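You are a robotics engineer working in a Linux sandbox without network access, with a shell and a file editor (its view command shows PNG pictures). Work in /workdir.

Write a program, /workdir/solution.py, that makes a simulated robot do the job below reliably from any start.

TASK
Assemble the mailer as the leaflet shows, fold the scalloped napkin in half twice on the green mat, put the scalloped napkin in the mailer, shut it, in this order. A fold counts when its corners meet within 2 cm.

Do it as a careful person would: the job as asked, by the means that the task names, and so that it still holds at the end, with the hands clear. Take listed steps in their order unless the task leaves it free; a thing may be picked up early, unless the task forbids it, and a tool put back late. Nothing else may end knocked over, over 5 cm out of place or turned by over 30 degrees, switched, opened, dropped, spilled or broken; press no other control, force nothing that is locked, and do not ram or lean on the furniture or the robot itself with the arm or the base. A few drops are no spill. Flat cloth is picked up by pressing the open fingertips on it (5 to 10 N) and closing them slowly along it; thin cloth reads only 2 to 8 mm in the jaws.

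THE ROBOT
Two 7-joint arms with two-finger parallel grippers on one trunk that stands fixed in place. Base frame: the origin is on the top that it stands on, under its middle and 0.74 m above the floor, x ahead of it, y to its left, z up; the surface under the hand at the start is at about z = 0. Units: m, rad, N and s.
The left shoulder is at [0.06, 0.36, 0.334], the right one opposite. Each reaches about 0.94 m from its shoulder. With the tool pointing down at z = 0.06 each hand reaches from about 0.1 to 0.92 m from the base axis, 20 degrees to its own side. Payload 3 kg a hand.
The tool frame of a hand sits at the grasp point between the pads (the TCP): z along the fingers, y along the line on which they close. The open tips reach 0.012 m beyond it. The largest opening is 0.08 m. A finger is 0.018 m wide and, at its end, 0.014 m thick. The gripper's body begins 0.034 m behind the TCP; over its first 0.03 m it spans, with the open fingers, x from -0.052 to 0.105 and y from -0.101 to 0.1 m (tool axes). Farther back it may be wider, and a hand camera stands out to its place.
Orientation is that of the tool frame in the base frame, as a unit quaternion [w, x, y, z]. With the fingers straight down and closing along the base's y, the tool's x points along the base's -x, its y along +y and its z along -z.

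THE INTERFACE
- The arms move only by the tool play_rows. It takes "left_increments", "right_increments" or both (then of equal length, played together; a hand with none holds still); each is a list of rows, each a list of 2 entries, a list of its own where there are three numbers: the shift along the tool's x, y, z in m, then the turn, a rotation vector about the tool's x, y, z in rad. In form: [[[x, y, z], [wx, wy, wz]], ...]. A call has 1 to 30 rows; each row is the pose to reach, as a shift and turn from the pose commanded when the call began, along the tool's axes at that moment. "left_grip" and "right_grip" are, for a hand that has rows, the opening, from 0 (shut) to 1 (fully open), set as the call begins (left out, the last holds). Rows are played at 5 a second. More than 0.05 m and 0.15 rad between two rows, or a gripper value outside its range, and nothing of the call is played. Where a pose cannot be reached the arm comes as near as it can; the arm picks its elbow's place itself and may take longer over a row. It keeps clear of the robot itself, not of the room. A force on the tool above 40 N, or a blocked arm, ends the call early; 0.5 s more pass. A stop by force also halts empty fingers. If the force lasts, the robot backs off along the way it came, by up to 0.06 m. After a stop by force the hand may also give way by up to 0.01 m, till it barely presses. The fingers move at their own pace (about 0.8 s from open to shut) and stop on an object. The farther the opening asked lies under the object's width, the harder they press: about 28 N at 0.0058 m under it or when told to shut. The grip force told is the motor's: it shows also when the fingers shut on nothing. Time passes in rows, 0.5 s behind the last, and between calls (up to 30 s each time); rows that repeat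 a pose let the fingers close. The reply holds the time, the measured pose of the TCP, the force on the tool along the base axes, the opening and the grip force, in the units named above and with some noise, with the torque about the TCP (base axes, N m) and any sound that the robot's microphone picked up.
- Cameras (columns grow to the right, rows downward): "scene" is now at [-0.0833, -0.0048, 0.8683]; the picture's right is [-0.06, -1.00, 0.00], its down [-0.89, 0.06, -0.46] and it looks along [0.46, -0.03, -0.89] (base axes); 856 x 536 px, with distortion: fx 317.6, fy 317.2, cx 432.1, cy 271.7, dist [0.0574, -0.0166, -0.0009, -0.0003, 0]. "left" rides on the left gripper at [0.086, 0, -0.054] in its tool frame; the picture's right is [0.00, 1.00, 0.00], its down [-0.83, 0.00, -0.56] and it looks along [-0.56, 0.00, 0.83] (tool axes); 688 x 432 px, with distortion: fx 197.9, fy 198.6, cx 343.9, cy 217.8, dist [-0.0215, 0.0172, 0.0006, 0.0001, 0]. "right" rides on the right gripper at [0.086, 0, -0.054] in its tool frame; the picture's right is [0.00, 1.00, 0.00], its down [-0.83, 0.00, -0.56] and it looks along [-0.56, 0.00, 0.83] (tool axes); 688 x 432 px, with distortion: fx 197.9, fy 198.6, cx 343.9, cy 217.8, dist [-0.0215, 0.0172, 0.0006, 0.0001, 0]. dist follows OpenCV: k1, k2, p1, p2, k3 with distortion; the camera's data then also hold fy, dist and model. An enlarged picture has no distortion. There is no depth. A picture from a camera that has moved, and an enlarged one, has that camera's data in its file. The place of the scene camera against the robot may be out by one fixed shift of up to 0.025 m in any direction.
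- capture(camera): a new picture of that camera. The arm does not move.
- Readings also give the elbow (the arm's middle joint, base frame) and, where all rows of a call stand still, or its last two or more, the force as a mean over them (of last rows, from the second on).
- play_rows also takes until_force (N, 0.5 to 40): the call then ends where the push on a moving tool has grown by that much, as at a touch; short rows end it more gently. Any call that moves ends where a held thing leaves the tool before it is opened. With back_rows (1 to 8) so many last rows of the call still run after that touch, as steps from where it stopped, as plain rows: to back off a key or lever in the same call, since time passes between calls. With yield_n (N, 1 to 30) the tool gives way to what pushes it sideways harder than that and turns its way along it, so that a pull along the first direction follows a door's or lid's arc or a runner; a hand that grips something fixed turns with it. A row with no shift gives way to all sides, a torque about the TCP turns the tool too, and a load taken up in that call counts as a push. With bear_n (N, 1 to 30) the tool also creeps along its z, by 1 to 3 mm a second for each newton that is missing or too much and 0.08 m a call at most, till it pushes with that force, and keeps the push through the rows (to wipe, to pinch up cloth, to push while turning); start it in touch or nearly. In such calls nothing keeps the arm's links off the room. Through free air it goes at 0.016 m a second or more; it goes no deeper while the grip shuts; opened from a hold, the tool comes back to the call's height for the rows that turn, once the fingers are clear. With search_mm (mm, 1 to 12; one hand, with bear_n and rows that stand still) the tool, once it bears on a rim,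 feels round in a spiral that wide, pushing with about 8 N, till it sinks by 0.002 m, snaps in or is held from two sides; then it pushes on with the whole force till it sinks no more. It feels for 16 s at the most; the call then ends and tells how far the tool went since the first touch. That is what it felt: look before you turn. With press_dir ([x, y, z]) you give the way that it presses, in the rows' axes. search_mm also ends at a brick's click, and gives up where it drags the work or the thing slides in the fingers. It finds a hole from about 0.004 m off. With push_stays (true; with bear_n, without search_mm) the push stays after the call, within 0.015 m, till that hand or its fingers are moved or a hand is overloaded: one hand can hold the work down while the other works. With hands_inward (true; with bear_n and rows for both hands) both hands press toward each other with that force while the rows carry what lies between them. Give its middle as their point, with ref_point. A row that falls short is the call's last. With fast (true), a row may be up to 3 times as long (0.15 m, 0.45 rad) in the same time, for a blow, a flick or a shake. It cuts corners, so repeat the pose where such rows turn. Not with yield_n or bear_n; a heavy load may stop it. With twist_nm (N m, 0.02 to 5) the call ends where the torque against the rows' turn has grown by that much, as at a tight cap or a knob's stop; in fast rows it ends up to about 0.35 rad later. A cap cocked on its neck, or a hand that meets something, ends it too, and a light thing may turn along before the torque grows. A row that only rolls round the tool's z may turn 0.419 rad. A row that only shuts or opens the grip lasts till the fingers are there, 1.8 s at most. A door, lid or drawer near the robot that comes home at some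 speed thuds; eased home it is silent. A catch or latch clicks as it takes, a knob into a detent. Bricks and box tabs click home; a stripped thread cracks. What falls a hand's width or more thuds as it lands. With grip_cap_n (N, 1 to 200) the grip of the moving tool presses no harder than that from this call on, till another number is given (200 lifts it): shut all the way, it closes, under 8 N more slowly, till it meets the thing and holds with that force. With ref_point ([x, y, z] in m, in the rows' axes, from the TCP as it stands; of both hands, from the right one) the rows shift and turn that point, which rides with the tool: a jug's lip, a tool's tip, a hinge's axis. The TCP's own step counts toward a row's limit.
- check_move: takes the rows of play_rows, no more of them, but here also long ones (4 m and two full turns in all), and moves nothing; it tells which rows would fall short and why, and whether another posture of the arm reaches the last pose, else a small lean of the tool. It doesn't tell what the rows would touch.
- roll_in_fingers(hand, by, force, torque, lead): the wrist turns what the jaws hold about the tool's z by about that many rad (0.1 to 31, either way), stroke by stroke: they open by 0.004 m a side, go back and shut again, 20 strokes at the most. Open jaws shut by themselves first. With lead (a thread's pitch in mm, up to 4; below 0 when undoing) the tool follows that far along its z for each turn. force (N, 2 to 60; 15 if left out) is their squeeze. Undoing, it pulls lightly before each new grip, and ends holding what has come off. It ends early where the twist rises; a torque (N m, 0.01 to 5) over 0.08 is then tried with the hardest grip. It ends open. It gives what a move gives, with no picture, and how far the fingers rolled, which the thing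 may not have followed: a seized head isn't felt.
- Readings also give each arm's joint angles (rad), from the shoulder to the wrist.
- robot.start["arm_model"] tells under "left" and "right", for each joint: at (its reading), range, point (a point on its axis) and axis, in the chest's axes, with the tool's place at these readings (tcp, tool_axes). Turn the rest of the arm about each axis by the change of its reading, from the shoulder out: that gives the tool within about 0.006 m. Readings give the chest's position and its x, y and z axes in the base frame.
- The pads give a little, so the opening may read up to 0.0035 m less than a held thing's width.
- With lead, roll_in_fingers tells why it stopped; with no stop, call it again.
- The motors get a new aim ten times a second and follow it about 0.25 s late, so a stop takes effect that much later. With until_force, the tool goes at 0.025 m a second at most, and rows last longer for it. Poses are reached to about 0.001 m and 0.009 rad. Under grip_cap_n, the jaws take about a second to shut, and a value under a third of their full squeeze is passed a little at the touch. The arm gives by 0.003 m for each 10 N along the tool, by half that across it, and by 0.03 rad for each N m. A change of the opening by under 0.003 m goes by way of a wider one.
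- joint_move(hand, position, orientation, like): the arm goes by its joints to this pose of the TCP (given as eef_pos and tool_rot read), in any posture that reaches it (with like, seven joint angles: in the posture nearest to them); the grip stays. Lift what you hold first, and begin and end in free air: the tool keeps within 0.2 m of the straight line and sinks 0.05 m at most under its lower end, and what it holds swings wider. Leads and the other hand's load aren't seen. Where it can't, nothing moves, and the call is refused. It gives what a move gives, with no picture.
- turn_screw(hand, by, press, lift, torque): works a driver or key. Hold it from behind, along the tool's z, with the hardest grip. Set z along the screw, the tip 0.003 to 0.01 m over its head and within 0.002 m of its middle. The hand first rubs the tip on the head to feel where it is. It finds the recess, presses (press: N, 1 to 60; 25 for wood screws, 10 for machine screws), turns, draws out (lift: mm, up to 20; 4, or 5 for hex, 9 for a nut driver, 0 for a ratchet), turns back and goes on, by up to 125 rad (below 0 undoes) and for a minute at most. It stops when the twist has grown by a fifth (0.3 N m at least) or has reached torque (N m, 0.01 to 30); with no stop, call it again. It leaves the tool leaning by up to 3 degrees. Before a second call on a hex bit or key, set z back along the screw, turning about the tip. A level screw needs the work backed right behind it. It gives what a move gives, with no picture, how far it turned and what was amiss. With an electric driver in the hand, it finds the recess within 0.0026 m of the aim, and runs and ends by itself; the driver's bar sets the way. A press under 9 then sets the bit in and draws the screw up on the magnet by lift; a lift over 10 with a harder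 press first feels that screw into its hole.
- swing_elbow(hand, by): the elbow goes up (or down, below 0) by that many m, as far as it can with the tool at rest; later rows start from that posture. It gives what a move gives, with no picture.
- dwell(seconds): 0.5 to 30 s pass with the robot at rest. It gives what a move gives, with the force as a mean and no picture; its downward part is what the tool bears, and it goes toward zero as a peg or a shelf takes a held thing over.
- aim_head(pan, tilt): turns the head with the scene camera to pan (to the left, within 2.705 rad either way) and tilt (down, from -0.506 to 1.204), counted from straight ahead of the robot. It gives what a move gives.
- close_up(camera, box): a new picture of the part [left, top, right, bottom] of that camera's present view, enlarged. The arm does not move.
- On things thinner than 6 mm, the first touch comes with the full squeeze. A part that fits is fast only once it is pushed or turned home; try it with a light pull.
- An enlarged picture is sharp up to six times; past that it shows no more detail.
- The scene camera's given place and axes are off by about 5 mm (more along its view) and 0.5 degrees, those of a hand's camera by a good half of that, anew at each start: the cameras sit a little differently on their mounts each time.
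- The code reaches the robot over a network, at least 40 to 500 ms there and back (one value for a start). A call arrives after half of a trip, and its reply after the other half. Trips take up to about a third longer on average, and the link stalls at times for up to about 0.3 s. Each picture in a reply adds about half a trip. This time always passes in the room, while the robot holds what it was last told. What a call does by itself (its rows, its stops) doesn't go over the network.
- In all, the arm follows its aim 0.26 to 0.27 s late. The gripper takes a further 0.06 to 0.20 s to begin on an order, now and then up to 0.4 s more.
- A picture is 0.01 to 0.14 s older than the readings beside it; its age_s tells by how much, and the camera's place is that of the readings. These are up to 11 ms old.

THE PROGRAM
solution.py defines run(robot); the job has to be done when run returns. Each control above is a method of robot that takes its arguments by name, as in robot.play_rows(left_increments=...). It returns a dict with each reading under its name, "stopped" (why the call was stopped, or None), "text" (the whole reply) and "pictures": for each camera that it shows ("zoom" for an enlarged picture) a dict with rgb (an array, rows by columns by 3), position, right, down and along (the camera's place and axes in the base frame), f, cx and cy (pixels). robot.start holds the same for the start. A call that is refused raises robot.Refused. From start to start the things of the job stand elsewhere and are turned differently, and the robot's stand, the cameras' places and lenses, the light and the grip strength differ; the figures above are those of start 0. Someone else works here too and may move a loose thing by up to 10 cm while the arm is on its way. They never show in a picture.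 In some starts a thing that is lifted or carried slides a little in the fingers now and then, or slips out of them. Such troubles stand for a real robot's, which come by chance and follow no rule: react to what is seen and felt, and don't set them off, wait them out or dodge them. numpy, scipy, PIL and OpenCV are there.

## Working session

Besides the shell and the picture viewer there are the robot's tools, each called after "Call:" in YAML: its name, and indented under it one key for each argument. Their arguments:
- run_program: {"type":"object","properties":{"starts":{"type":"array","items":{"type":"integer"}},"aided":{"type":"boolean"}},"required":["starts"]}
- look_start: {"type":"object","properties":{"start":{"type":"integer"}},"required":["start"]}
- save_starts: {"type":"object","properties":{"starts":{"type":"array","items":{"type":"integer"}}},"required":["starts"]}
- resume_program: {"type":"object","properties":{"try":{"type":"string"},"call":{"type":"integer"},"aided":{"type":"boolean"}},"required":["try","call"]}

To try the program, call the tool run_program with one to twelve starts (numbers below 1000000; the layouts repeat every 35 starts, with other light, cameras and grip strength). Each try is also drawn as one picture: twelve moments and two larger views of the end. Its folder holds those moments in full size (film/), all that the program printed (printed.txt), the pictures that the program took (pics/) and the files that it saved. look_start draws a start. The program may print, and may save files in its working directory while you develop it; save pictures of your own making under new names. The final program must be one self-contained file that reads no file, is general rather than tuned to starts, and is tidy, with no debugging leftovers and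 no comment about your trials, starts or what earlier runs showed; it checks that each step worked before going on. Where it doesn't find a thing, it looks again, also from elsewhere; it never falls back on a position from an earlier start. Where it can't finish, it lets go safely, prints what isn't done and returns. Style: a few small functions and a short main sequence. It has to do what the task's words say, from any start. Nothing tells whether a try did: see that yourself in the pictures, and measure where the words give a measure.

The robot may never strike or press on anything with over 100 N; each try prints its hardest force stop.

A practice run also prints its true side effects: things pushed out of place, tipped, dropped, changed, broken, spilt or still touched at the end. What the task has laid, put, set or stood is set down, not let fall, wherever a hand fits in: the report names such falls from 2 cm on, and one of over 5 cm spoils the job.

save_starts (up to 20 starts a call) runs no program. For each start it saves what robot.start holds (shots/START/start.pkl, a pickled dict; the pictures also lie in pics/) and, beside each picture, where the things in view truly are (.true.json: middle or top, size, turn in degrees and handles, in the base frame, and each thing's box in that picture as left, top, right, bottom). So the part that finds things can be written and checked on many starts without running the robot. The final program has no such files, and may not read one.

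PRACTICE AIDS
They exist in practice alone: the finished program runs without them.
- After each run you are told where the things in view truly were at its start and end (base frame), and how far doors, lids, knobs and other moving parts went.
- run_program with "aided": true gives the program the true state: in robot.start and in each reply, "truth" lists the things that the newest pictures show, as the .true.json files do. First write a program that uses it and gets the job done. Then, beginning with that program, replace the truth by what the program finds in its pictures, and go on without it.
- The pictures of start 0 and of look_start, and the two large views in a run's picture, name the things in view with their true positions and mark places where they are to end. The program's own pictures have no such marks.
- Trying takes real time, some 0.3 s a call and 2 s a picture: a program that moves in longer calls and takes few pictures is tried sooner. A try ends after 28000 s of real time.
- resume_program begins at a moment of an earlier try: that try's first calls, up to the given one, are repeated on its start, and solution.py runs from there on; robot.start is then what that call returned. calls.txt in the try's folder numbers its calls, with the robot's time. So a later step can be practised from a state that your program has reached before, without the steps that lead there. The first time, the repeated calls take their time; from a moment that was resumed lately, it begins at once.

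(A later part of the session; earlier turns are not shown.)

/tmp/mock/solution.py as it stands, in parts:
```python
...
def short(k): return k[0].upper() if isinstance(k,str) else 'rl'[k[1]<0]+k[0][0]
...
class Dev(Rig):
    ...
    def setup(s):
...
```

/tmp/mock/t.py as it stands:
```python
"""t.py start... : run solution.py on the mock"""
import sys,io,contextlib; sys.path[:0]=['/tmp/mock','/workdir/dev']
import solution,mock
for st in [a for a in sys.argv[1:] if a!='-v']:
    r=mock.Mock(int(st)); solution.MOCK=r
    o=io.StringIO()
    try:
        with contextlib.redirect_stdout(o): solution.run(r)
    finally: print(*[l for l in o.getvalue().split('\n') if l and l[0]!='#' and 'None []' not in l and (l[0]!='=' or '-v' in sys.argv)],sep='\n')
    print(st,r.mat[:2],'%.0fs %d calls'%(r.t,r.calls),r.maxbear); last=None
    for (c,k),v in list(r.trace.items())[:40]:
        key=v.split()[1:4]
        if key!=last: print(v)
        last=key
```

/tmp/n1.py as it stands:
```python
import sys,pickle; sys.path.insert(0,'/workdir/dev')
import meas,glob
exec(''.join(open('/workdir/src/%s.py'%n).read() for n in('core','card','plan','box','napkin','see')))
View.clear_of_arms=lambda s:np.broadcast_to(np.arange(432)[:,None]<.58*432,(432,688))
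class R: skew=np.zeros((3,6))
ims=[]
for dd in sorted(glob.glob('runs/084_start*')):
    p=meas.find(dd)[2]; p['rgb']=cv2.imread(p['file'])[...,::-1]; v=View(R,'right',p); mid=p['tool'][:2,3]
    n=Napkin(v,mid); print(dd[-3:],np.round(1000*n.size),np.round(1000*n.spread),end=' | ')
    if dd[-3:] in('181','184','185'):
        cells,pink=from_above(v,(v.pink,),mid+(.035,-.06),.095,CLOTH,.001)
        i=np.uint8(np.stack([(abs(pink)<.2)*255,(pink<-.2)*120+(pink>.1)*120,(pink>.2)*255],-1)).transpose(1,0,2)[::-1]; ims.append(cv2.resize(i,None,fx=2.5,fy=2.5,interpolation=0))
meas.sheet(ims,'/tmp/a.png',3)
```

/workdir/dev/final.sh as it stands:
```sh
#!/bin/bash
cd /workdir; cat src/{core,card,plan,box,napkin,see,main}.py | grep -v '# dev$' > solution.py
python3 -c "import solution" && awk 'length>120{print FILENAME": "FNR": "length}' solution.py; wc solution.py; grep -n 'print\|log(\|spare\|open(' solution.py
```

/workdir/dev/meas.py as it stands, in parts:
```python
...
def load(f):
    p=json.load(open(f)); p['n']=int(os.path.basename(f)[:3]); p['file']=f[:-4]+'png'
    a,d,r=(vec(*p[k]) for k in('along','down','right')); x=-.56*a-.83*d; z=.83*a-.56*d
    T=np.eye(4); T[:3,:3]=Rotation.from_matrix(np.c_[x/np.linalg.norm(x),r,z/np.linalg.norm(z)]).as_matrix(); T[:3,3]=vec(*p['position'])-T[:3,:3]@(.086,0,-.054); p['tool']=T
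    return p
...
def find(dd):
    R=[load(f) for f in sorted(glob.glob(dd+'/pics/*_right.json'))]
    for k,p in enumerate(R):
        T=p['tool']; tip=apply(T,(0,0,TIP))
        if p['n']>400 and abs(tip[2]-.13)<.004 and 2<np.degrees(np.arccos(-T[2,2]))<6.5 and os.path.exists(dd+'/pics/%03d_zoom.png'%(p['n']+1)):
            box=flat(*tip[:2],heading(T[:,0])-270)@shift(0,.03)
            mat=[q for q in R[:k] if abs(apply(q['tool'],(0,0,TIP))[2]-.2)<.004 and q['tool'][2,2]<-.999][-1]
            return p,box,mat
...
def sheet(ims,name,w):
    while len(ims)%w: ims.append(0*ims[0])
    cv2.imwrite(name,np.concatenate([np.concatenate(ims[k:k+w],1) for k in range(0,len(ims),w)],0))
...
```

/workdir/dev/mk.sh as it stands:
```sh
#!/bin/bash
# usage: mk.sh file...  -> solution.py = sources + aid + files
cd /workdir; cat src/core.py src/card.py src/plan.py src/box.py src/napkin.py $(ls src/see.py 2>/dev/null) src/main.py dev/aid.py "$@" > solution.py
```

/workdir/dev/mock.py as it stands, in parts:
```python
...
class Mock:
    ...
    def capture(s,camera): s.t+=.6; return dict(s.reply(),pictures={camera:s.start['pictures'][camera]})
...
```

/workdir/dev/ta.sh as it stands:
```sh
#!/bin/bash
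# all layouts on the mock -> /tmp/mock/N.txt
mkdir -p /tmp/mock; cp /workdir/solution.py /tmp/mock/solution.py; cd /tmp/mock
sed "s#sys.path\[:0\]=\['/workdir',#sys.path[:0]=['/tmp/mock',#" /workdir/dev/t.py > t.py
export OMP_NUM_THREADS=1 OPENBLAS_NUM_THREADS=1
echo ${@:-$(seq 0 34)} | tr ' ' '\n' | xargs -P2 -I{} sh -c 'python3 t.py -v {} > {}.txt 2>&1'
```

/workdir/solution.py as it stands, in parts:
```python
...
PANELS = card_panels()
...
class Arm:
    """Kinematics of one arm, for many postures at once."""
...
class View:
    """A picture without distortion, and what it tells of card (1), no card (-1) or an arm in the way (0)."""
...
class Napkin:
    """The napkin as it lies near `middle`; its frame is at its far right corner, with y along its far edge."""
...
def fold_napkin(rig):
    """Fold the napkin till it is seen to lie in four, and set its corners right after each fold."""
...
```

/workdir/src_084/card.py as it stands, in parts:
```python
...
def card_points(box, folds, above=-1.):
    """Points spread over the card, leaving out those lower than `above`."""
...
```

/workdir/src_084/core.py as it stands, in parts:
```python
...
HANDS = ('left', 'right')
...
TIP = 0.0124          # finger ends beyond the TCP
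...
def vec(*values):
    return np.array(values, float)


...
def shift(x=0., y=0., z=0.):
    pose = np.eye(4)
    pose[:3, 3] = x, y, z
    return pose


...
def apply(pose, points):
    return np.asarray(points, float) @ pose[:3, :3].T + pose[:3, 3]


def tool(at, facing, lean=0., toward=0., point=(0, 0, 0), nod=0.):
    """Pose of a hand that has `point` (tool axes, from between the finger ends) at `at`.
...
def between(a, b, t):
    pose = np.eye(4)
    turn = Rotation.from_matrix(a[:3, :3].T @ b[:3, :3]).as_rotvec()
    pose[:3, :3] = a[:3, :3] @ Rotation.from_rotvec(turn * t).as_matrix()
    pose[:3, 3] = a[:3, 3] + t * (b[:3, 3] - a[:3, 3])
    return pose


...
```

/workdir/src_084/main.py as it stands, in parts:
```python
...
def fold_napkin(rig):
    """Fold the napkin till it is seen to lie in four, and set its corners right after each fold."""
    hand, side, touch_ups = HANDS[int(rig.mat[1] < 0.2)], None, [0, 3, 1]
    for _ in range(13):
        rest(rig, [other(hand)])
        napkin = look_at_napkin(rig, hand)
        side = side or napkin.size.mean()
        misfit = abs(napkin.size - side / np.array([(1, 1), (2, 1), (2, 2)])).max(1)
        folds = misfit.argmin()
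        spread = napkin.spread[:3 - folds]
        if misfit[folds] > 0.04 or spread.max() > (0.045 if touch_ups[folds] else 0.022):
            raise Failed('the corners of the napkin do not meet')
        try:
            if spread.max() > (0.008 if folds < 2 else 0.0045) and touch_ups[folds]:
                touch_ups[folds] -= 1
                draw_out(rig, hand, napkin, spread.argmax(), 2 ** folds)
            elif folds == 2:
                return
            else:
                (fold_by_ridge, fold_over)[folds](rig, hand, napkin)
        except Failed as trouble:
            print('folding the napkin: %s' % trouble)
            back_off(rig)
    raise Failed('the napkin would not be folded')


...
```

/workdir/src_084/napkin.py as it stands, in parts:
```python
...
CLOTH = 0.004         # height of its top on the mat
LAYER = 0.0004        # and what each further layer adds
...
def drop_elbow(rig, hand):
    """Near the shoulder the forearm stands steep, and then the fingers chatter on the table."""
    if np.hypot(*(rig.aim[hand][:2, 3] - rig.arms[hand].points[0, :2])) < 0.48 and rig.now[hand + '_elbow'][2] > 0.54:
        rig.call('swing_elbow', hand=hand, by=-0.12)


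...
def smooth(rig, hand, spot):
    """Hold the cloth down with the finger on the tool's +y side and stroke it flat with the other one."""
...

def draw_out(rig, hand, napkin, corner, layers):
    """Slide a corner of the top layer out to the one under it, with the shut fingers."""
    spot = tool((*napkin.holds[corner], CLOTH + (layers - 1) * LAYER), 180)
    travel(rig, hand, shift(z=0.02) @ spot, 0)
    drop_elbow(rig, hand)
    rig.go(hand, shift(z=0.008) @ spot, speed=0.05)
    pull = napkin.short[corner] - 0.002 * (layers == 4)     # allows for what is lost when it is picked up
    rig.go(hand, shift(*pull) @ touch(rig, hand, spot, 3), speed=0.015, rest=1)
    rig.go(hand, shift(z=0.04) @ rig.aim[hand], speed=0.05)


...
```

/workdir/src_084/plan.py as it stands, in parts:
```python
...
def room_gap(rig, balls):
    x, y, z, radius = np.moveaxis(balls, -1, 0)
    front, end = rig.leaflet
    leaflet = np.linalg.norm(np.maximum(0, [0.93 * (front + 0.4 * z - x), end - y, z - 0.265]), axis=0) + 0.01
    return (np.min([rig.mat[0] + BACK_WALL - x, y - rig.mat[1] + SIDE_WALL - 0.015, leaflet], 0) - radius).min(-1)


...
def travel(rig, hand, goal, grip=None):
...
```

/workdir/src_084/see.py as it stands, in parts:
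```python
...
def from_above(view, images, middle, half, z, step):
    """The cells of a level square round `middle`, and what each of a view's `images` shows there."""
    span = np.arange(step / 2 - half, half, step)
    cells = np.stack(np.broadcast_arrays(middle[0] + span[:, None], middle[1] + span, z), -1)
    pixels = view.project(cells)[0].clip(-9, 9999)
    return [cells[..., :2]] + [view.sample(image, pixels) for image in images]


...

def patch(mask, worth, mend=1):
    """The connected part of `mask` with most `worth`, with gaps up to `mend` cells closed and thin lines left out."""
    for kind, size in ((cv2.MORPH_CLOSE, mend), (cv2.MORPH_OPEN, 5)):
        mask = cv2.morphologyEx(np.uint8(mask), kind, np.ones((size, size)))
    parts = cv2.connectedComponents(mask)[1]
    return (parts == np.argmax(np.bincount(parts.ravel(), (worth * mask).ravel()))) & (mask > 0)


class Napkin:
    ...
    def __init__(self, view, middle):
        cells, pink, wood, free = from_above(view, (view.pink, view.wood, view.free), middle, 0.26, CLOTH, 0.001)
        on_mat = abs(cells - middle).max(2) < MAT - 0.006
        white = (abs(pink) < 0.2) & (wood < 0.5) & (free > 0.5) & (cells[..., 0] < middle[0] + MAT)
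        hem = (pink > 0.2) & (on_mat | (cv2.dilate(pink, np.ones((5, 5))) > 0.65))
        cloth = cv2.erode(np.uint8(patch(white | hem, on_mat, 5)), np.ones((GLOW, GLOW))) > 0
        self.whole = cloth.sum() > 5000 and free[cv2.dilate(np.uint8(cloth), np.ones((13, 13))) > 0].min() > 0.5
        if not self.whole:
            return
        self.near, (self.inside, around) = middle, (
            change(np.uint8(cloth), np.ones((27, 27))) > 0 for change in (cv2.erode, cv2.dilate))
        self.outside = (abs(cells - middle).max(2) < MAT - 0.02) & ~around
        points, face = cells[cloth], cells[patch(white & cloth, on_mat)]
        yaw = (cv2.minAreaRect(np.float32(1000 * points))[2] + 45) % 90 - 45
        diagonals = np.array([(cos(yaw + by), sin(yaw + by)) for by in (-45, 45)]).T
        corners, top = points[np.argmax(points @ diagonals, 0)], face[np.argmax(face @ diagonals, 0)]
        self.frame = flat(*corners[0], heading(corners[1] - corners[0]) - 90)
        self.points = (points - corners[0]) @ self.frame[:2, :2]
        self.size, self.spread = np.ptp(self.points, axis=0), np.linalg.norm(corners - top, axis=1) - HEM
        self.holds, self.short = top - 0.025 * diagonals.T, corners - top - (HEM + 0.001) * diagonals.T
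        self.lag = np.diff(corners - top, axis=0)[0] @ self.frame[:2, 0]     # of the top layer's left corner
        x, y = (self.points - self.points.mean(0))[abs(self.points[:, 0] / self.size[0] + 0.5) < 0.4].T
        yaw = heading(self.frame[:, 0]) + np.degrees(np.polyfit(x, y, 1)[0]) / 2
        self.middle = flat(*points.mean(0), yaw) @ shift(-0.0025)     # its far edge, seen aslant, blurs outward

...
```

View /tmp/a.png

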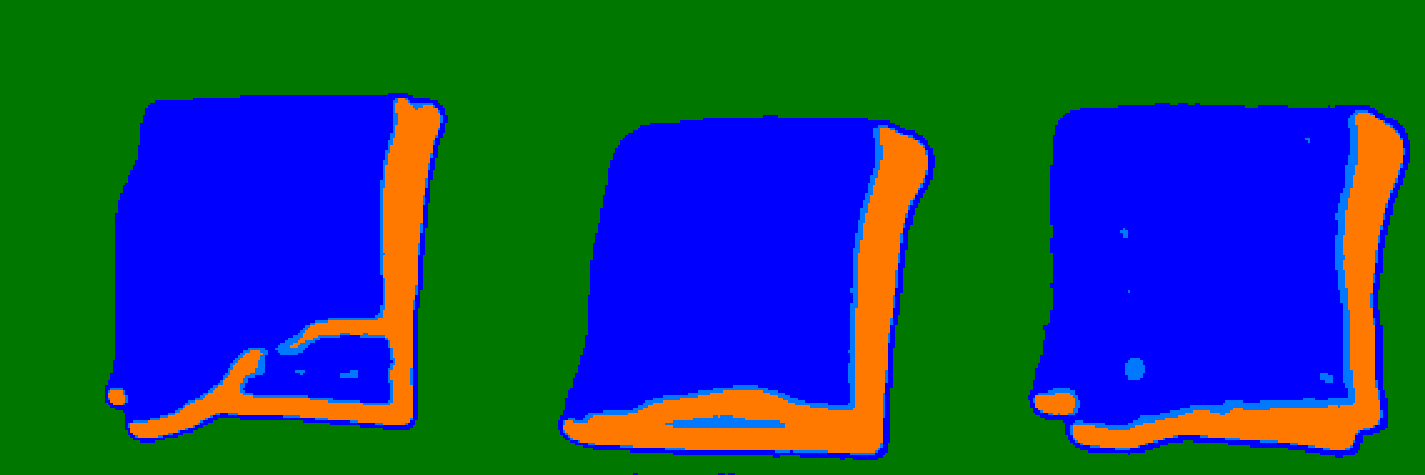

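```bash
cd /workdir; python3 - <<'E'
def sub(f,old,new):
    s=open(f).read(); assert s.count(old)==1,(f,old); open(f,'w').write(s.replace(old,new))
sub('src/see.py','''def patch(mask, worth, mend=1):
    """The connected part of `mask` with most `worth`, with gaps up to `mend` cells closed and thin lines left out."""
    for kind, size in ((cv2.MORPH_CLOSE, mend), (cv2.MORPH_OPEN, 5)):''','''def patch(mask, worth, mend=1, thin=5):
    """The connected part of `mask` with most `worth`, with gaps under `mend` cells closed and `thin` necks cut."""
    for kind, size in ((cv2.MORPH_CLOSE, mend), (cv2.MORPH_OPEN, thin)):''')
sub('src/see.py','''        points, face = cells[cloth], cells[patch(white & cloth, on_mat)]
''','''        face = patch(white & cloth, on_mat)
        if cloth.sum() < 22000:     # in four: a hem that curls up is seen edge-on, with gaps
            face &= cv2.dilate(np.uint8(patch(face, on_mat, thin=21)), np.ones((11, 11))) > 0
        points, face = cells[cloth], cells[face]
''')
sub('src/napkin.py','''def draw_out(rig, hand, napkin, corner, layers):''','''def uncurl(rig, hand, napkin):
    """Stroke the corners of the folded napkin flat again, from behind where they have curled back to."""
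    spot = napkin.frame @ tool((-0.016, 0.028 + napkin.spread[0], CLOTH + 3 * LAYER), 180, 1.2, 90)
    travel(rig, hand, shift(z=0.035) @ spot, 0)
    drop_elbow(rig, hand)
    smooth(rig, hand, spot)


def draw_out(rig, hand, napkin, corner, layers):''')
sub('src/main.py',"    hand, side, touch_ups = HANDS[int(rig.mat[1] < 0.2)], None, [0, 3, 1]\n    for _ in range(13):","    hand, side, touch_ups, strokes = HANDS[int(rig.mat[1] < 0.2)], None, [0, 3, 1], 2\n    for _ in range(15):")
sub('src/main.py',"(0.045 if touch_ups[folds] else 0.022)","(0.05 if touch_ups[folds] else 0.022)")
sub('src/main.py','''            if spread.max() > (0.008 if folds < 2 else 0.0045) and touch_ups[folds]:
''','''            if folds == 2 and spread.max() > 0.02 and strokes:
                strokes -= 1
                uncurl(rig, hand, napkin)
            elif spread.max() > (0.008 if folds < 2 else 0.0045) and touch_ups[folds]:
''')
sub('src/plan.py','''    leaflet = np.linalg.norm(np.maximum(0, [0.93 * (front + 0.4 * z - x), end - y, z - 0.265]), axis=0) + 0.01
''','''    outside = np.array([0.93 * (front + 0.4 * z - x), end - y, z - 0.265])
    leaflet = np.linalg.norm(np.maximum(0, outside), axis=0) + 2 * np.minimum(0, outside.max(0)) + 0.01
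''')
E
python3 /tmp/n1.py; echo
cat > dev/c6.py <<'E'
_slide=slide_box
def slide_box(rig,path):
    if not isinstance(rig,Rehearsal):
        f,e=rig.leaflet; d=[]
        for pl in [between(a,b,t) for a,b in zip([rig.box]+path,path) for t in(0,.5,1)]:
            x,y,z=card_points(pl,rig.folds).T; o=np.array([.93*(f+.4*z-x),e-y,z-.265]); d.append((np.linalg.norm(np.maximum(0,o),axis=0)+np.minimum(0,o.max(0))).min())
        if min(d)<.012: print('LEAF',rig.step,'%.0f %.0f %.0f'%(1000*d[0],1000*min(d),1000*d[-1]))
    _slide(rig,path)
E
dev/mk.sh dev/c6.py dev/c5.py; cat dev/t.py | head -40; ls /tmp/mock | head -50 | tr '\n' ' '; tail -5 /tmp/mock/4.txt | cut -c1-300
```

```text
175 [125. 134.] [4. 7.] | 176 [134. 136.] [3. 9.] | 177 [120. 134.] [ 6. 10.] | 178 [127. 136.] [3. 6.] | 179 [138. 138.] [13. 17.] | 180 [132. 141.] [ 8. 14.] | 181 [120. 140.] [35. 10.] | 182 [138. 140.] [ 8. 18.] | 183 [131. 133.] [5. 8.] | 184 [122. 138.] [10. 10.] | 185 [135. 137.] [ 4. 11.] | 186 [134. 137.] [ 6. 16.] | 
"""t.py start... : run solution.py on the mock"""
import sys,io,contextlib; sys.path[:0]=['/workdir','/workdir/dev']
import solution,mock
for st in [a for a in sys.argv[1:] if a!='-v']:
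    r=mock.Mock(int(st)); solution.MOCK=r
    o=io.StringIO()
    try:
        with contextlib.redirect_stdout(o): solution.run(r)
    finally: print(*[l for l in o.getvalue().split('\n') if l and l[0]!='#' and 'None []' not in l and (l[0]!='=' or '-v' in sys.argv)],sep='\n')
    print(st,r.mat[:2],'%.0fs %d calls'%(r.t,r.calls),r.maxbear); last=None
    for (c,k),v in list(r.trace.items())[:40]:
        key=v.split()[1:4]
        if key!=last: print(v)
        last=key
0.txt 1.txt 10.txt 11.txt 12.txt 13.txt 14.txt 15.txt 16.txt 17.txt 18.txt 19.txt 2.txt 20.txt 21.txt 22.txt 23.txt 24.txt 25.txt 26.txt 27.txt 28.txt 29.txt 3.txt 30.txt 31.txt 32.txt 33.txt 34.txt 4.txt 5.txt 6.txt 7.txt 8.txt 9.txt solution.py t.py == blank [37.0, 1399694.0, 388.0, 1.0, 1.0, 1.0, 1.0] [(0.27, -0.41, 204), (0.37, -0.43, 214)] [[-0.14, -0.14], [-0.14, 0.14]]
== blank [0.0] [(0.37, -0.43, 214)] None
end 0.029 214 4s
stops
4 [0.32 0.13] 61s 27 calls 0
```

```bash
cd /workdir; rm -f /tmp/mock/*.txt; (nohup dev/ta.sh 4 6 7 9 11 20 22 26 33 34 0 1 2 3 5 8 10 12 13 14 15 16 17 18 19 21 23 24 25 27 28 29 30 31 32 >/dev/null 2>&1 &); sleep 2
python3 - <<'E'
import pickle,numpy as np
s=pickle.load(open('/workdir/shots/6/start.pkl','rb'))
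def plain(v): return {k:plain(x) for k,x in v.items()} if isinstance(v,dict) else np.asarray(v).tolist()
open('/workdir/dev/r1.py','w').write('ARM=%r\n'%plain({k:s[k] for k in('arm_model','chest position')})+'''
class Proxy:
    def __init__(s,r):
        s.r=r; c=r.capture(camera='scene'); s.start={**ARM,**r.start,**c,**ARM}
    def __getattr__(s,k): return getattr(s.r,k)
_un=uncurl
def uncurl(*a): print('UNCURL',end=' '); _un(*a)
_draw=draw_out
def draw_out(rig,hand,n,c,layers):
    print('DRAW%d%s'%(c,np.round(1000*n.short[c]).astype(int).tolist()),end=' '); _draw(rig,hand,n,c,layers)
def run(robot):
    r=Dev(Proxy(robot)); r.step=''; r.setup(); r.folds.update({k:90 for k in PANELS if k not in('base','lid')})
    try: fold_napkin(r)
    except Failed as e: print('FAILED',e)
    print(r.stops)
''')
E
dev/mk.sh dev/r1.py; sed -i 's/HANDS\[int(rig.mat\[1\] < 0.2)\], None,/HANDS[int(rig.mat[1] < 0.2)], 0.245,/' solution.py; python3 -c "import solution"; grep -n "0.245, \[" solution.py
```

```text
1903:    hand, side, touch_ups, strokes = HANDS[int(rig.mat[1] < 0.2)], 0.245, [0, 3, 1], 2
```

Call:
resume_program:
  try: "084_start181"
  call: 689
  aided: true

```text
start 181: the program ran to its end; ended at 1337 s after 38 calls; force stops 1, the hardest at 40 N; side effects: none; picture: runs/085_start181/film.png
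truly, at the start (base frame, m): mailer middle [0.263, -0.292, 0.002], turned 84.0 degrees; scalloped napkin middle [0.316, 0.079, 0.003], its own corners [[0.187, 0.201, 0.004], [0.193, -0.044, 0.004], [0.44, -0.039, 0.004], [0.434, 0.205, 0.004]], 100% lying open; green mat top [0.32, 0.08, 0.003], turned -90.0 degrees; mailer inside top [0.259, -0.292, 0.003], turned 84.0 degrees; mailer leaflet middle [0.599, 0.01, 0.133], turned -90.0 degrees; mailer left front ear middle [0.358, -0.437, 0.002], turned to -0.0 degrees (shut 90.0, open 0.0); mailer front wall middle [0.373, -0.304, 0.002], turned to 0.0 degrees (shut 90.0, open 0.0); mailer left outer wall middle [0.25, -0.414, 0.002], turned to 0.0 degrees (shut 90.0, open 0.0); mailer left wall top middle [0.248, -0.441, 0.002], turned to 0.0 degrees (shut 90.0, open 0.0); mailer right front ear middle [0.386, -0.171, 0.002], turned to -0.0 degrees (shut 90.0, open 0.0); mailer left inner wall middle [0.245, -0.468, 0.002], turned to 0.0 degrees (shut 90.0, open 0.0); mailer right outer wall middle [0.276, -0.171, 0.002], turned to 0.0 degrees (shut 90.0, open 0.0); mailer right wall top middle [0.279, -0.143, 0.002], turned to 0.0 degrees (shut 90.0, open 0.0)
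truly, at the end (base frame, m): mailer middle [0.46, -0.448, 0.002], turned -130.0 degrees; scalloped napkin middle [0.364, 0.009, 0.008], its own corners [[0.413, -0.054, 0.015], [0.415, -0.047, 0.004], [0.418, -0.051, 0.005], [0.416, -0.061, 0.006]], 26% lying open; green mat top [0.32, 0.08, 0.003], turned -90.0 degrees; mailer inside top [0.463, -0.451, 0.003], turned -130.0 degrees; round seal middle [0.387, 0.375, 0.05], turned -90.0 degrees; seal block middle [0.415, 0.375, 0.025], turned -90.0 degrees; mailer leaflet middle [0.604, 0.12, 0.133], turned -90.0 degrees; teal hemmed napkin middle [0.244, 0.386, 0.002], its own corners [[0.179, 0.443, 0.001], [0.178, 0.438, 0.002], [0.183, 0.439, 0.003], [0.184, 0.441, 0.003]], 27% lying open; purple hemmed napkin middle [0.404, 0.531, 0.002], its own corners [[0.341, 0.591, 0.001], [0.34, 0.585, 0.002], [0.345, 0.586, 0.003], [0.346, 0.588, 0.003]], 27% lying open; green hemmed napkin middle [0.239, 0.546, 0.002], its own corners [[0.181, 0.61, 0.001], [0.179, 0.604, 0.002], [0.184, 0.605, 0.003], [0.185, 0.607, 0.003]], 27% lying open
truly, parts that move: mailer left front ear turns from 90 (shut) to 0 (open) degrees: -0 at the start, -0.4 to 161.9 on the way, 89.8 at the end; mailer front wall turns from 90 (shut) to 0 (open) degrees: 0 at the start, -0.1 to 101.3 on the way, 84.9 at the end; mailer left outer wall turns from 90 (shut) to 0 (open) degrees: 0 at the start, -0.6 to 93.9 on the way, 89.5 at the end; mailer left wall top turns from 90 (shut) to 0 (open) degrees: 0 at the start, -0.3 to 98.2 on the way, 79 at the end; mailer right front ear turns from 90 (shut) to 0 (open) degrees: -0 at the start, -0 to 157.1 on the way, 89.8 at the end; mailer left inner wall turns from 90 (shut) to 0 (open) degrees: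 0 at the start, 0 to 109.7 on the way, 100 at the end; mailer right outer wall turns from 90 (shut) to 0 (open) degrees: 0 at the start, -0.8 to 91.5 on the way, 89.5 at the end; mailer right wall top turns from 90 (shut) to 0 (open) degrees: 0 at the start, -0.2 to 95.5 on the way, 78.9 at the end
#2 size[119,140] spread[34,10] lag2 yaw-6 [[-9,40],[-4,14],[0,12],[0,2]] span 39 UNCURL #6 R [[97,-91,12],[99,-117,4],[103,-120,5],[102,-130,9]] span 39
#23 size[122,141] spread[5,10] lag13 yaw-10 [[1,12],[-3,13],[2,10],[2,0]] span 14 DRAW0[-4, -6] #37 size[120,140] spread[2,9] lag9 yaw-11 [[-4,6],[-3,13],[1,10],[1,0]] span 14 []
```

```bash
cd /workdir; dev/final.sh | head -3; pgrep -f "t.py -v" | wc -l; for n in $(seq 0 34); do [ -f /tmp/mock/$n.txt ] && echo "$n: $(grep -h 'LEAF\|FAILED\|Traceback\|Error' /tmp/mock/$n.txt | cut -c1-80 | tr '\n' ';') $(grep -h ' calls ' /tmp/mock/$n.txt | cut -c1-50)"; done
cat > /tmp/leaf.py <<'E'
import sys; sys.path.insert(0,'/workdir/dev')
from meas import *
dd='runs/084_start181'; ims=[]
for f in sorted(glob.glob(dd+'/pics/*_zoom.json')):
    p=json.load(open(f)); n=int(os.path.basename(f)[:3])
    if n>660: continue
    g=np.mgrid[.28:-.06:136j,.0:-.32:128j]; P=np.stack([.505+.42*np.maximum(g[0],0)+np.minimum(g[0],0),g[1],np.maximum(g[0],0)],-1).reshape(-1,3)
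    L=(P-p['position'])@np.c_[p['right'],p['down'],p['along']]; px=(vec(p['cx'],p['cy'])+p['f']*L[:,:2]/L[:,2:]).reshape(136,128,2).astype('f4')
    i=cv2.remap(cv2.imread(f[:-4]+'png'),px[...,0],px[...,1],1); i=np.uint8(np.clip(1.4*i,0,255)).copy(); cv2.putText(i,str(n),(5,18),0,.55,(0,0,255),2); ims.append(i)
sheet(ims,'/tmp/b.png',11)
E
python3 /tmp/leaf.py
```

```text
 1970 12540 97676 solution.py
296:CLEAR, AMPLE = 0.03, 0.04             # room to spare that will do, and past which more is no better
411:    """How much an arm in the postures `q` has to spare, and its balls."""
0
0: LEAF fold_ears 20 11 18; 0 [0.37 0.08] 1034s 455 calls 26
1:  1 [0.37 0.03] 1014s 454 calls 26
2: LEAF fold_ears 30 10 64; 2 [0.37 0.18] 1047s 466 calls 26
3:  3 [0.37 0.18] 1045s 467 calls 26
4: LEAF fold_ears 16 -3 29; 4 [0.32 0.13] 1024s 449 calls 26
5:  5 [0.37 0.13] 1000s 444 calls 26
6: LEAF crease_back_wall 8 8 47;LEAF fold_ears 17 11 11;LEAF fold_ears 11 11 48; 6 [0.32 0.08] 1102s 482 calls 26
7: LEAF fold_ears 53 4 20; 7 [0.32 0.13] 1036s 454 calls 26
8:  8 [0.37 0.23] 1067s 470 calls 26
9: LEAF fold_ears 23 5 37; 9 [0.32 0.13] 1026s 451 calls 26
10:  10 [0.37 0.18] 1035s 460 calls 26
11:  11 [0.32 0.13] 1053s 465 calls 26
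12:  12 [0.37 0.18] 973s 428 calls 26
13: LEAF fold_ears 58 9 25; 13 [0.32 0.13] 1022s 449 calls 26
14:  14 [0.37 0.18] 972s 427 calls 26
15:  15 [0.37 0.08] 1014s 449 calls 26
16:  16 [0.37 0.18] 1040s 462 calls 26
17:  17 [0.32 0.13] 1024s 450 calls 26
18:  18 [0.37 0.18] 1025s 458 calls 26
19:  19 [0.37 0.08] 1023s 454 calls 26
20:  20 [0.32 0.03] 1132s 500 calls 26
21:  21 [0.37 0.08] 1025s 452 calls 26
22:  22 [0.37 0.28] 1101s 485 calls 26
23:  23 [0.37 0.18] 1025s 455 calls 26
24:  24 [0.37 0.03] 990s 440 calls 26
25:  25 [0.37 0.08] 1013s 450 calls 26
26: LEAF fold_ears 54 5 25; 26 [0.32 0.13] 1043s 459 calls 26
27:  27 [0.37 0.23] 971s 424 calls 26
28:  28 [0.37 0.18] 1001s 444 calls 26
29:  29 [0.37 0.13] 998s 445 calls 26
30:  30 [0.37 0.18] 1042s 463 calls 26
31:  31 [0.37 0.18] 1037s 460 calls 26
32:  32 [0.37 0.18] 1033s 460 calls 26
33:  33 [0.37 0.18] 1046s 464 calls 26
34:  34 [0.32 0.13] 1039s 459 calls 26
```

View /tmp/b.png

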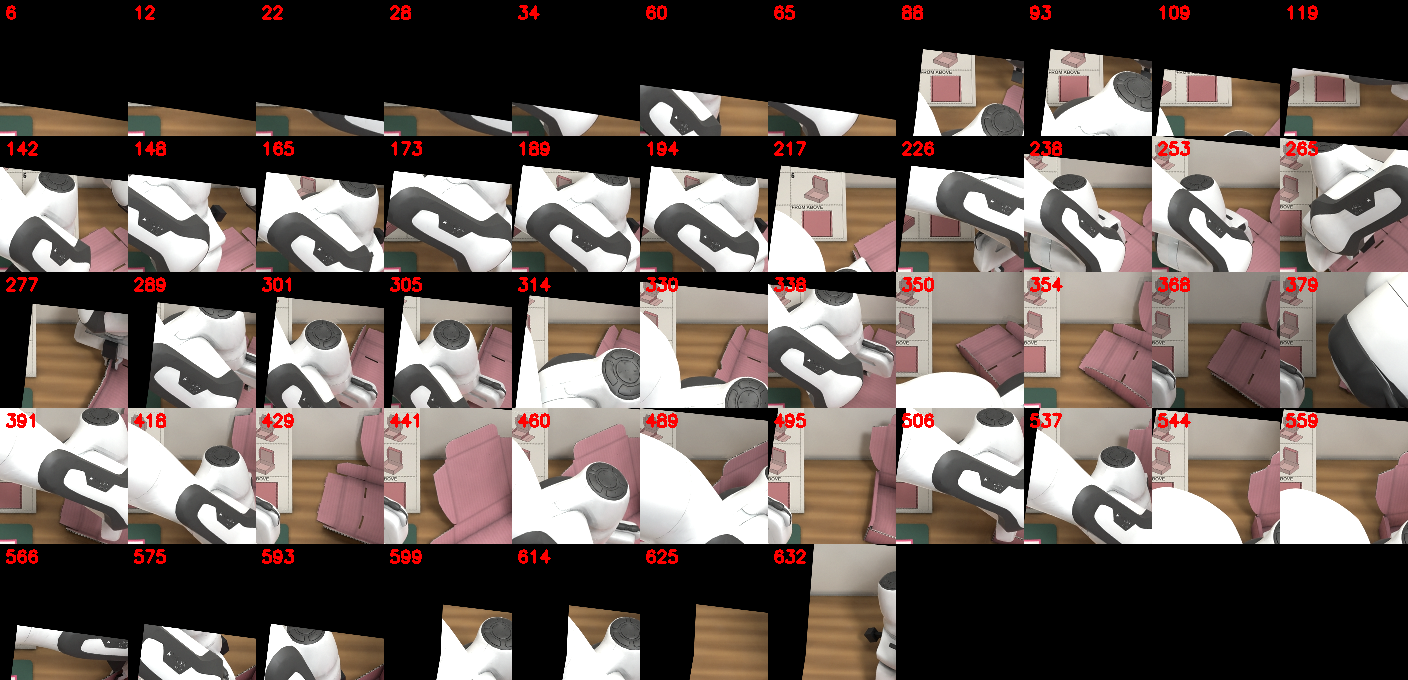

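```bash
cd /workdir; cat > /tmp/l3.py <<'E'
import sys; sys.path.insert(0,'/workdir/dev')
from meas import *
ims=[]
for dd in sorted(glob.glob('runs/084_start*')):
    p=json.load(open(dd+'/pics/000_scene.json')); fs=sorted(glob.glob(dd+'/film/*.png'))
    mx,my={175:(.647,.063),176:(.628,.073),177:(.628,.223),178:(.642,.195),179:(.594,.118),180:(.64,.131),181:(.599,.01),182:(.582,.169),183:(.631,.242),184:(.588,.126),185:(.634,.227),186:(.58,.117)}[int(dd[-3:])]
    g=np.mgrid[.28:0:140j,.35:-.35:350j]; P=np.stack([mx-.097+.42*g[0],my+g[1],g[0]],-1).reshape(-1,3)
    L=(P-p['position'])@np.c_[p['right'],p['down'],p['along']]; K=np.array([[p['f'],0,p['cx']],[0,p['fy'],p['cy']],[0,0,1]])
    px=cv2.projectPoints(L,np.zeros(3),np.zeros(3),K,vec(*p['dist']))[0].reshape(140,350,2).astype('f4'); two=[]
    for f in(fs[0],fs[-1]):
        i=cv2.imread(f); s=i.shape[1]/856; two.append(cv2.remap(i,s*px[...,0],s*px[...,1],1))
    r=cv2.matchTemplate(two[1],two[0][60:125,130:260],cv2.TM_CCOEFF_NORMED); _,q,_,(u,v)=cv2.minMaxLoc(r)
    print(dd[-3:],'left %d mm, up %d mm, q %.2f'%(2*(130-u),2*(60-v),q))
    i=np.concatenate(two,0); cv2.putText(i,dd[-3:],(5,18),0,.55,(0,0,255),2); ims.append(i)
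sheet(ims,'/tmp/a.png',4)
dd='runs/084_start181'; ims=[]
for n in (217,226,238,253,265,277):
    i=cv2.resize(cv2.imread(dd+'/pics/%d_zoom.png'%n),(420,350)); cv2.putText(i,str(n),(5,18),0,.55,(0,255,255),2); ims.append(i)
sheet(ims,'/tmp/b.png',3)
for f in sorted(glob.glob(dd+'/pics/*_right.json')+glob.glob(dd+'/pics/*_left.json')):
    p=load(f)
    if 215<p['n']<282: print(p['n'],f[-10:-5],np.round(apply(p['tool'],(0,0,TIP)),3),'x',np.round(p['tool'][:3,0],2),'z',np.round(p['tool'][:3,2],2))
E
python3 /tmp/l3.py
```

```text
175 left 0 mm, up 0 mm, q 0.93
176 left 4 mm, up 0 mm, q 0.82
177 left 0 mm, up 0 mm, q 0.97
178 left 0 mm, up 0 mm, q 0.97
179 left 46 mm, up -6 mm, q 0.83
180 left 2 mm, up -4 mm, q 0.97
181 left 108 mm, up 4 mm, q 0.98
182 left 6 mm, up 0 mm, q 0.99
183 left 0 mm, up 0 mm, q 0.98
184 left 6 mm, up -8 mm, q 0.94
185 left 0 mm, up 0 mm, q 0.96
186 left 0 mm, up 0 mm, q 0.99
218 _left [ 0.304 -0.275  0.052] x [-0.39  0.72 -0.58] z [ 0.28 -0.5  -0.82]
219 right [ 0.384 -0.415  0.07 ] x [ 0.87  0.49 -0.  ] z [-0.05  0.08 -1.  ]
227 _left [ 0.375 -0.261  0.128] x [ 0.85  0.45 -0.26] z [-0.19 -0.2  -0.96]
228 right [ 0.419 -0.469  0.301] x [-0.98 -0.17 -0.  ] z [ 0.   -0.01 -1.  ]
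239 _left [ 0.393 -0.16   0.019] x [ 0.76  0.6  -0.26] z [-0.15 -0.24 -0.96]
240 right [ 0.419 -0.469  0.301] x [-0.98 -0.17 -0.  ] z [ 0.   -0.01 -1.  ]
254 _left [ 0.393 -0.159  0.019] x [ 0.76  0.6  -0.26] z [-0.15 -0.24 -0.96]
255 right [ 0.405 -0.436  0.126] x [ 0.62 -0.76 -0.21] z [-0.13  0.16 -0.98]
266 _left [0.381 0.361 0.301] x [-0.87  0.5  -0.  ] z [ 0. -0. -1.]
267 right [ 0.389 -0.157  0.128] x [ 0.75  0.6  -0.26] z [-0.14 -0.23 -0.96]
278 _left [0.381 0.361 0.301] x [-0.87  0.5  -0.  ] z [ 0. -0. -1.]
279 right [ 0.529 -0.286  0.019] x [ 0.83 -0.5  -0.26] z [-0.27  0.06 -0.96]
```

View /tmp/a.png

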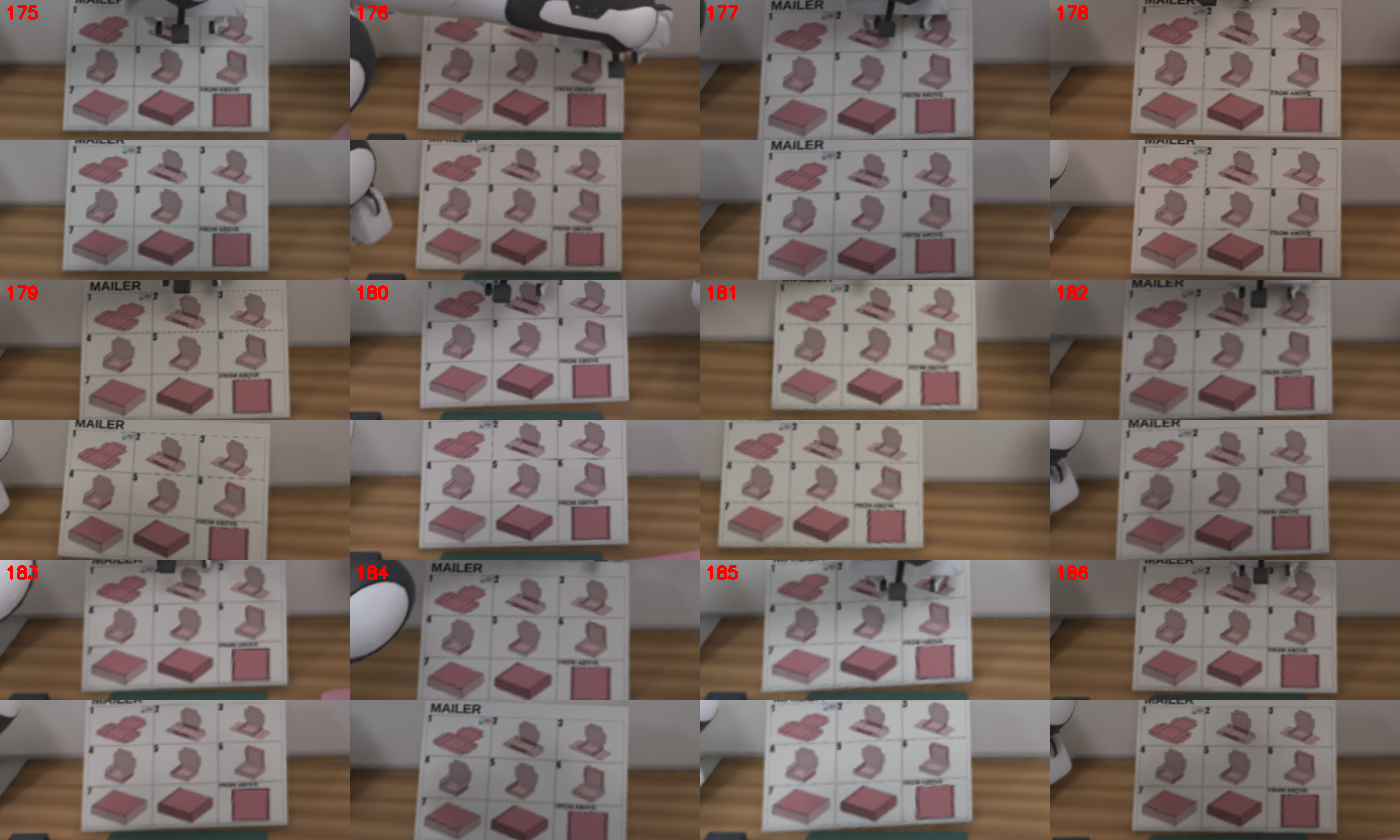

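View /tmp/b.png

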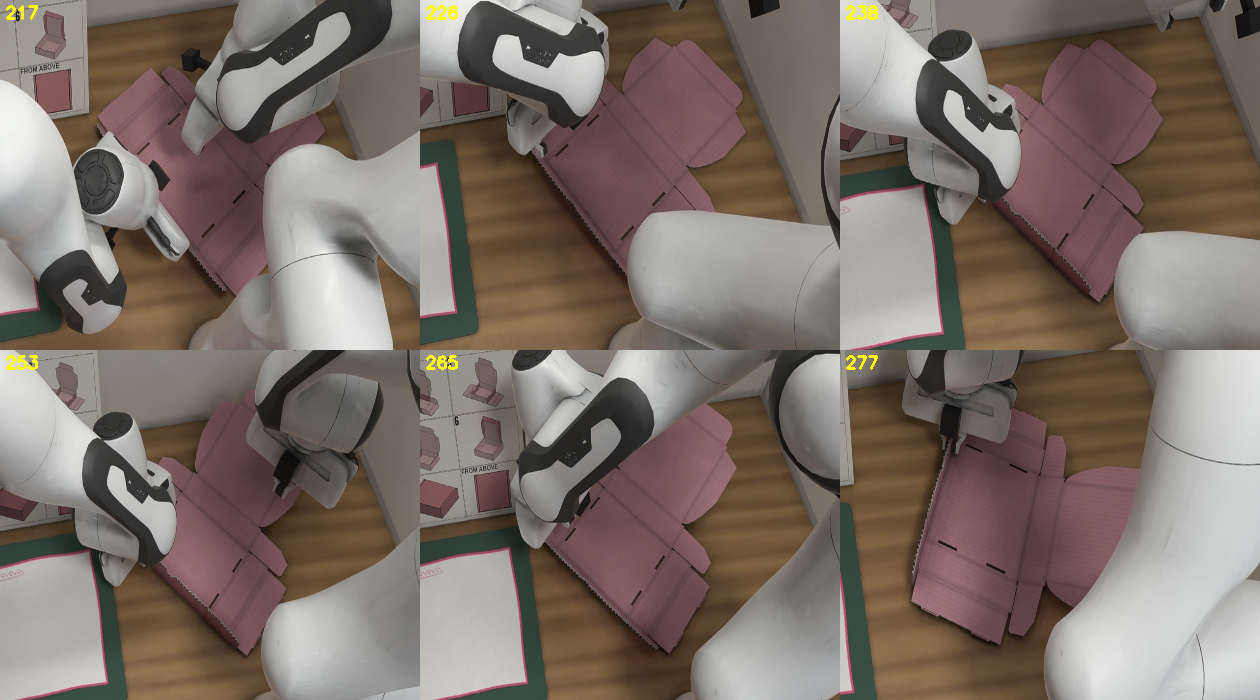

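```bash
cd /workdir; dev/final.sh >/dev/null; diff solution_084.py solution.py; cat > /tmp/cmp.py <<'E'
import sys,glob,pickle,types; sys.path.insert(0,'/workdir')
import numpy as np, cv2, solution as new, solution_084 as old
n=0; worst=0
for f in sorted(glob.glob('runs/08[23]*/nap*.pkl')+glob.glob('runs/073*/nap*.pkl')):
    d=pickle.load(open(f,'rb'))
    if 'box' in d or not d['shots']: continue
    cam,p,now=d['shots'][-1]; p=dict(p,rgb=cv2.imdecode(p['rgb'],1))
    r=types.SimpleNamespace(skew=d['skew'],now=now,arms={h:new.Arm(d['arm'],h) for h in new.HANDS})
    v=new.View(r,cam,p); a,b=old.Napkin(v,d['mat']),new.Napkin(v,d['mat'])
    if a.whole:
        n+=1; e=abs(a.spread-b.spread).max(); worst=max(worst,e)
        if e>.002: print(f,np.round(1000*a.spread),np.round(1000*b.spread))
print(n,'views, largest change %.1f mm'%(1000*worst))
E
timeout 150 python3 /tmp/cmp.py; awk 'length>120' solution.py | wc -l; grep -n '# dev\|truth\|pickle\|open(\|MOCK\|0.245, \[' solution.py; tail -16 solution.py
```

```text
405c405,406
<     leaflet = np.linalg.norm(np.maximum(0, [0.93 * (front + 0.4 * z - x), end - y, z - 0.265]), axis=0) + 0.01
---
>     outside = np.array([0.93 * (front + 0.4 * z - x), end - y, z - 0.265])
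>     leaflet = np.linalg.norm(np.maximum(0, outside), axis=0) + 2 * np.minimum(0, outside.max(0)) + 0.01
1195a1197,1204
> def uncurl(rig, hand, napkin):
>     """Stroke the corners of the folded napkin flat again, from behind where they have curled back to."""
>     spot = napkin.frame @ tool((-0.016, 0.028 + napkin.spread[0], CLOTH + 3 * LAYER), 180, 1.2, 90)
>     travel(rig, hand, shift(z=0.035) @ spot, 0)
>     drop_elbow(rig, hand)
>     smooth(rig, hand, spot)
> 
> 
1666,1668c1675,1677
< def patch(mask, worth, mend=1):
<     """The connected part of `mask` with most `worth`, with gaps up to `mend` cells closed and thin lines left out."""
<     for kind, size in ((cv2.MORPH_CLOSE, mend), (cv2.MORPH_OPEN, 5)):
---
> def patch(mask, worth, mend=1, thin=5):
>     """The connected part of `mask` with most `worth`, with gaps under `mend` cells closed and `thin` necks cut."""
>     for kind, size in ((cv2.MORPH_CLOSE, mend), (cv2.MORPH_OPEN, thin)):
1689c1698,1701
<         points, face = cells[cloth], cells[patch(white & cloth, on_mat)]
---
>         face = patch(white & cloth, on_mat)
>         if cloth.sum() < 22000:     # in four: a hem that curls up is seen edge-on, with gaps
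>             face &= cv2.dilate(np.uint8(patch(face, on_mat, thin=21)), np.ones((11, 11))) > 0
>         points, face = cells[cloth], cells[face]
1882,1883c1894,1895
<     hand, side, touch_ups = HANDS[int(rig.mat[1] < 0.2)], None, [0, 3, 1]
<     for _ in range(13):
---
>     hand, side, touch_ups, strokes = HANDS[int(rig.mat[1] < 0.2)], None, [0, 3, 1], 2
>     for _ in range(15):
1890c1902
<         if misfit[folds] > 0.04 or spread.max() > (0.045 if touch_ups[folds] else 0.022):
---
>         if misfit[folds] > 0.04 or spread.max() > (0.05 if touch_ups[folds] else 0.022):
1893c1905,1908
<             if spread.max() > (0.008 if folds < 2 else 0.0045) and touch_ups[folds]:
---
>             if folds == 2 and spread.max() > 0.02 and strokes:
>                 strokes -= 1
>                 uncurl(rig, hand, napkin)
>             elif spread.max() > (0.008 if folds < 2 else 0.0045) and touch_ups[folds]:
runs/082_start13/nap087.pkl [9. 2.] [61. 35.]
141 views, largest change 52.4 mm
0
        raise Failed('the lid is not tucked in')


def run(robot):
    rig = Rig(robot)
    steps = ((survey, 'finding the things'), (assemble, 'assembling the mailer'), (clear_mat, 'clearing the mat'),
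             (fold_napkin, 'folding the napkin'), (pack, 'putting it in the mailer'), (shut, 'shutting the mailer'))
    for done, (step, _) in enumerate(steps):
        try:
            step(rig)
        except Failed as trouble:
            print('Gave up (%s). Not done: %s.' % (trouble, ', '.join(what for _, what in steps[done:])))
            with suppress(Failed):
                back_off(rig)
            return
    print('The folded napkin is in the mailer, and the mailer is shut.')
```

```bash
cd /workdir; cat > /tmp/one.py <<'E'
import sys,glob,pickle,types; sys.path.insert(0,'/workdir')
import numpy as np, cv2, solution as S
d=pickle.load(open('runs/082_start13/nap087.pkl','rb')); cam,p,now=d['shots'][-1]; p=dict(p,rgb=cv2.imdecode(p['rgb'],1))
r=types.SimpleNamespace(skew=d['skew'],now=now,arms={h:S.Arm(d['arm'],h) for h in S.HANDS}); v=S.View(r,cam,p); n=S.Napkin(v,d['mat'])
C=np.array(d['T']['scalloped napkin']['own_corners']); print(np.round(1000*C),np.round(1000*n.size),'span',1000*np.linalg.norm(C[:,None]-C,axis=2).max())
_,rgb,pink=S.from_above(v,(v.rgb,v.pink),d['mat'],.17,.004,.001)
m=np.stack([(abs(pink)<.2)*255,(pink<-.2)*120,(pink>.2)*255],-1)
cv2.imwrite('/tmp/a.png',cv2.resize(np.concatenate([np.uint8(i).transpose(1,0,2)[::-1] for i in(rgb[...,::-1],m)],1),None,fx=1.8,fy=1.8))
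E
python3 /tmp/one.py
```

```text
[[392.  30.  12.]
 [404.   2.   4.]
 [419. -11.   4.]
 [415.  -4.  11.]] [151. 145.] span 49.739320461783535
```

View /tmp/a.png

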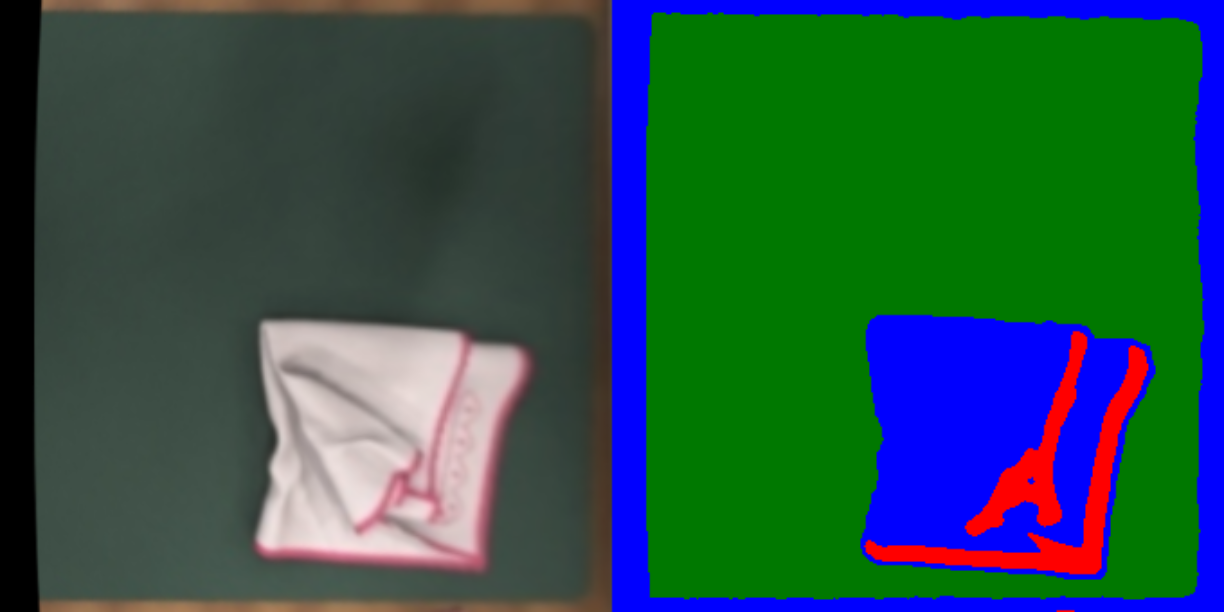

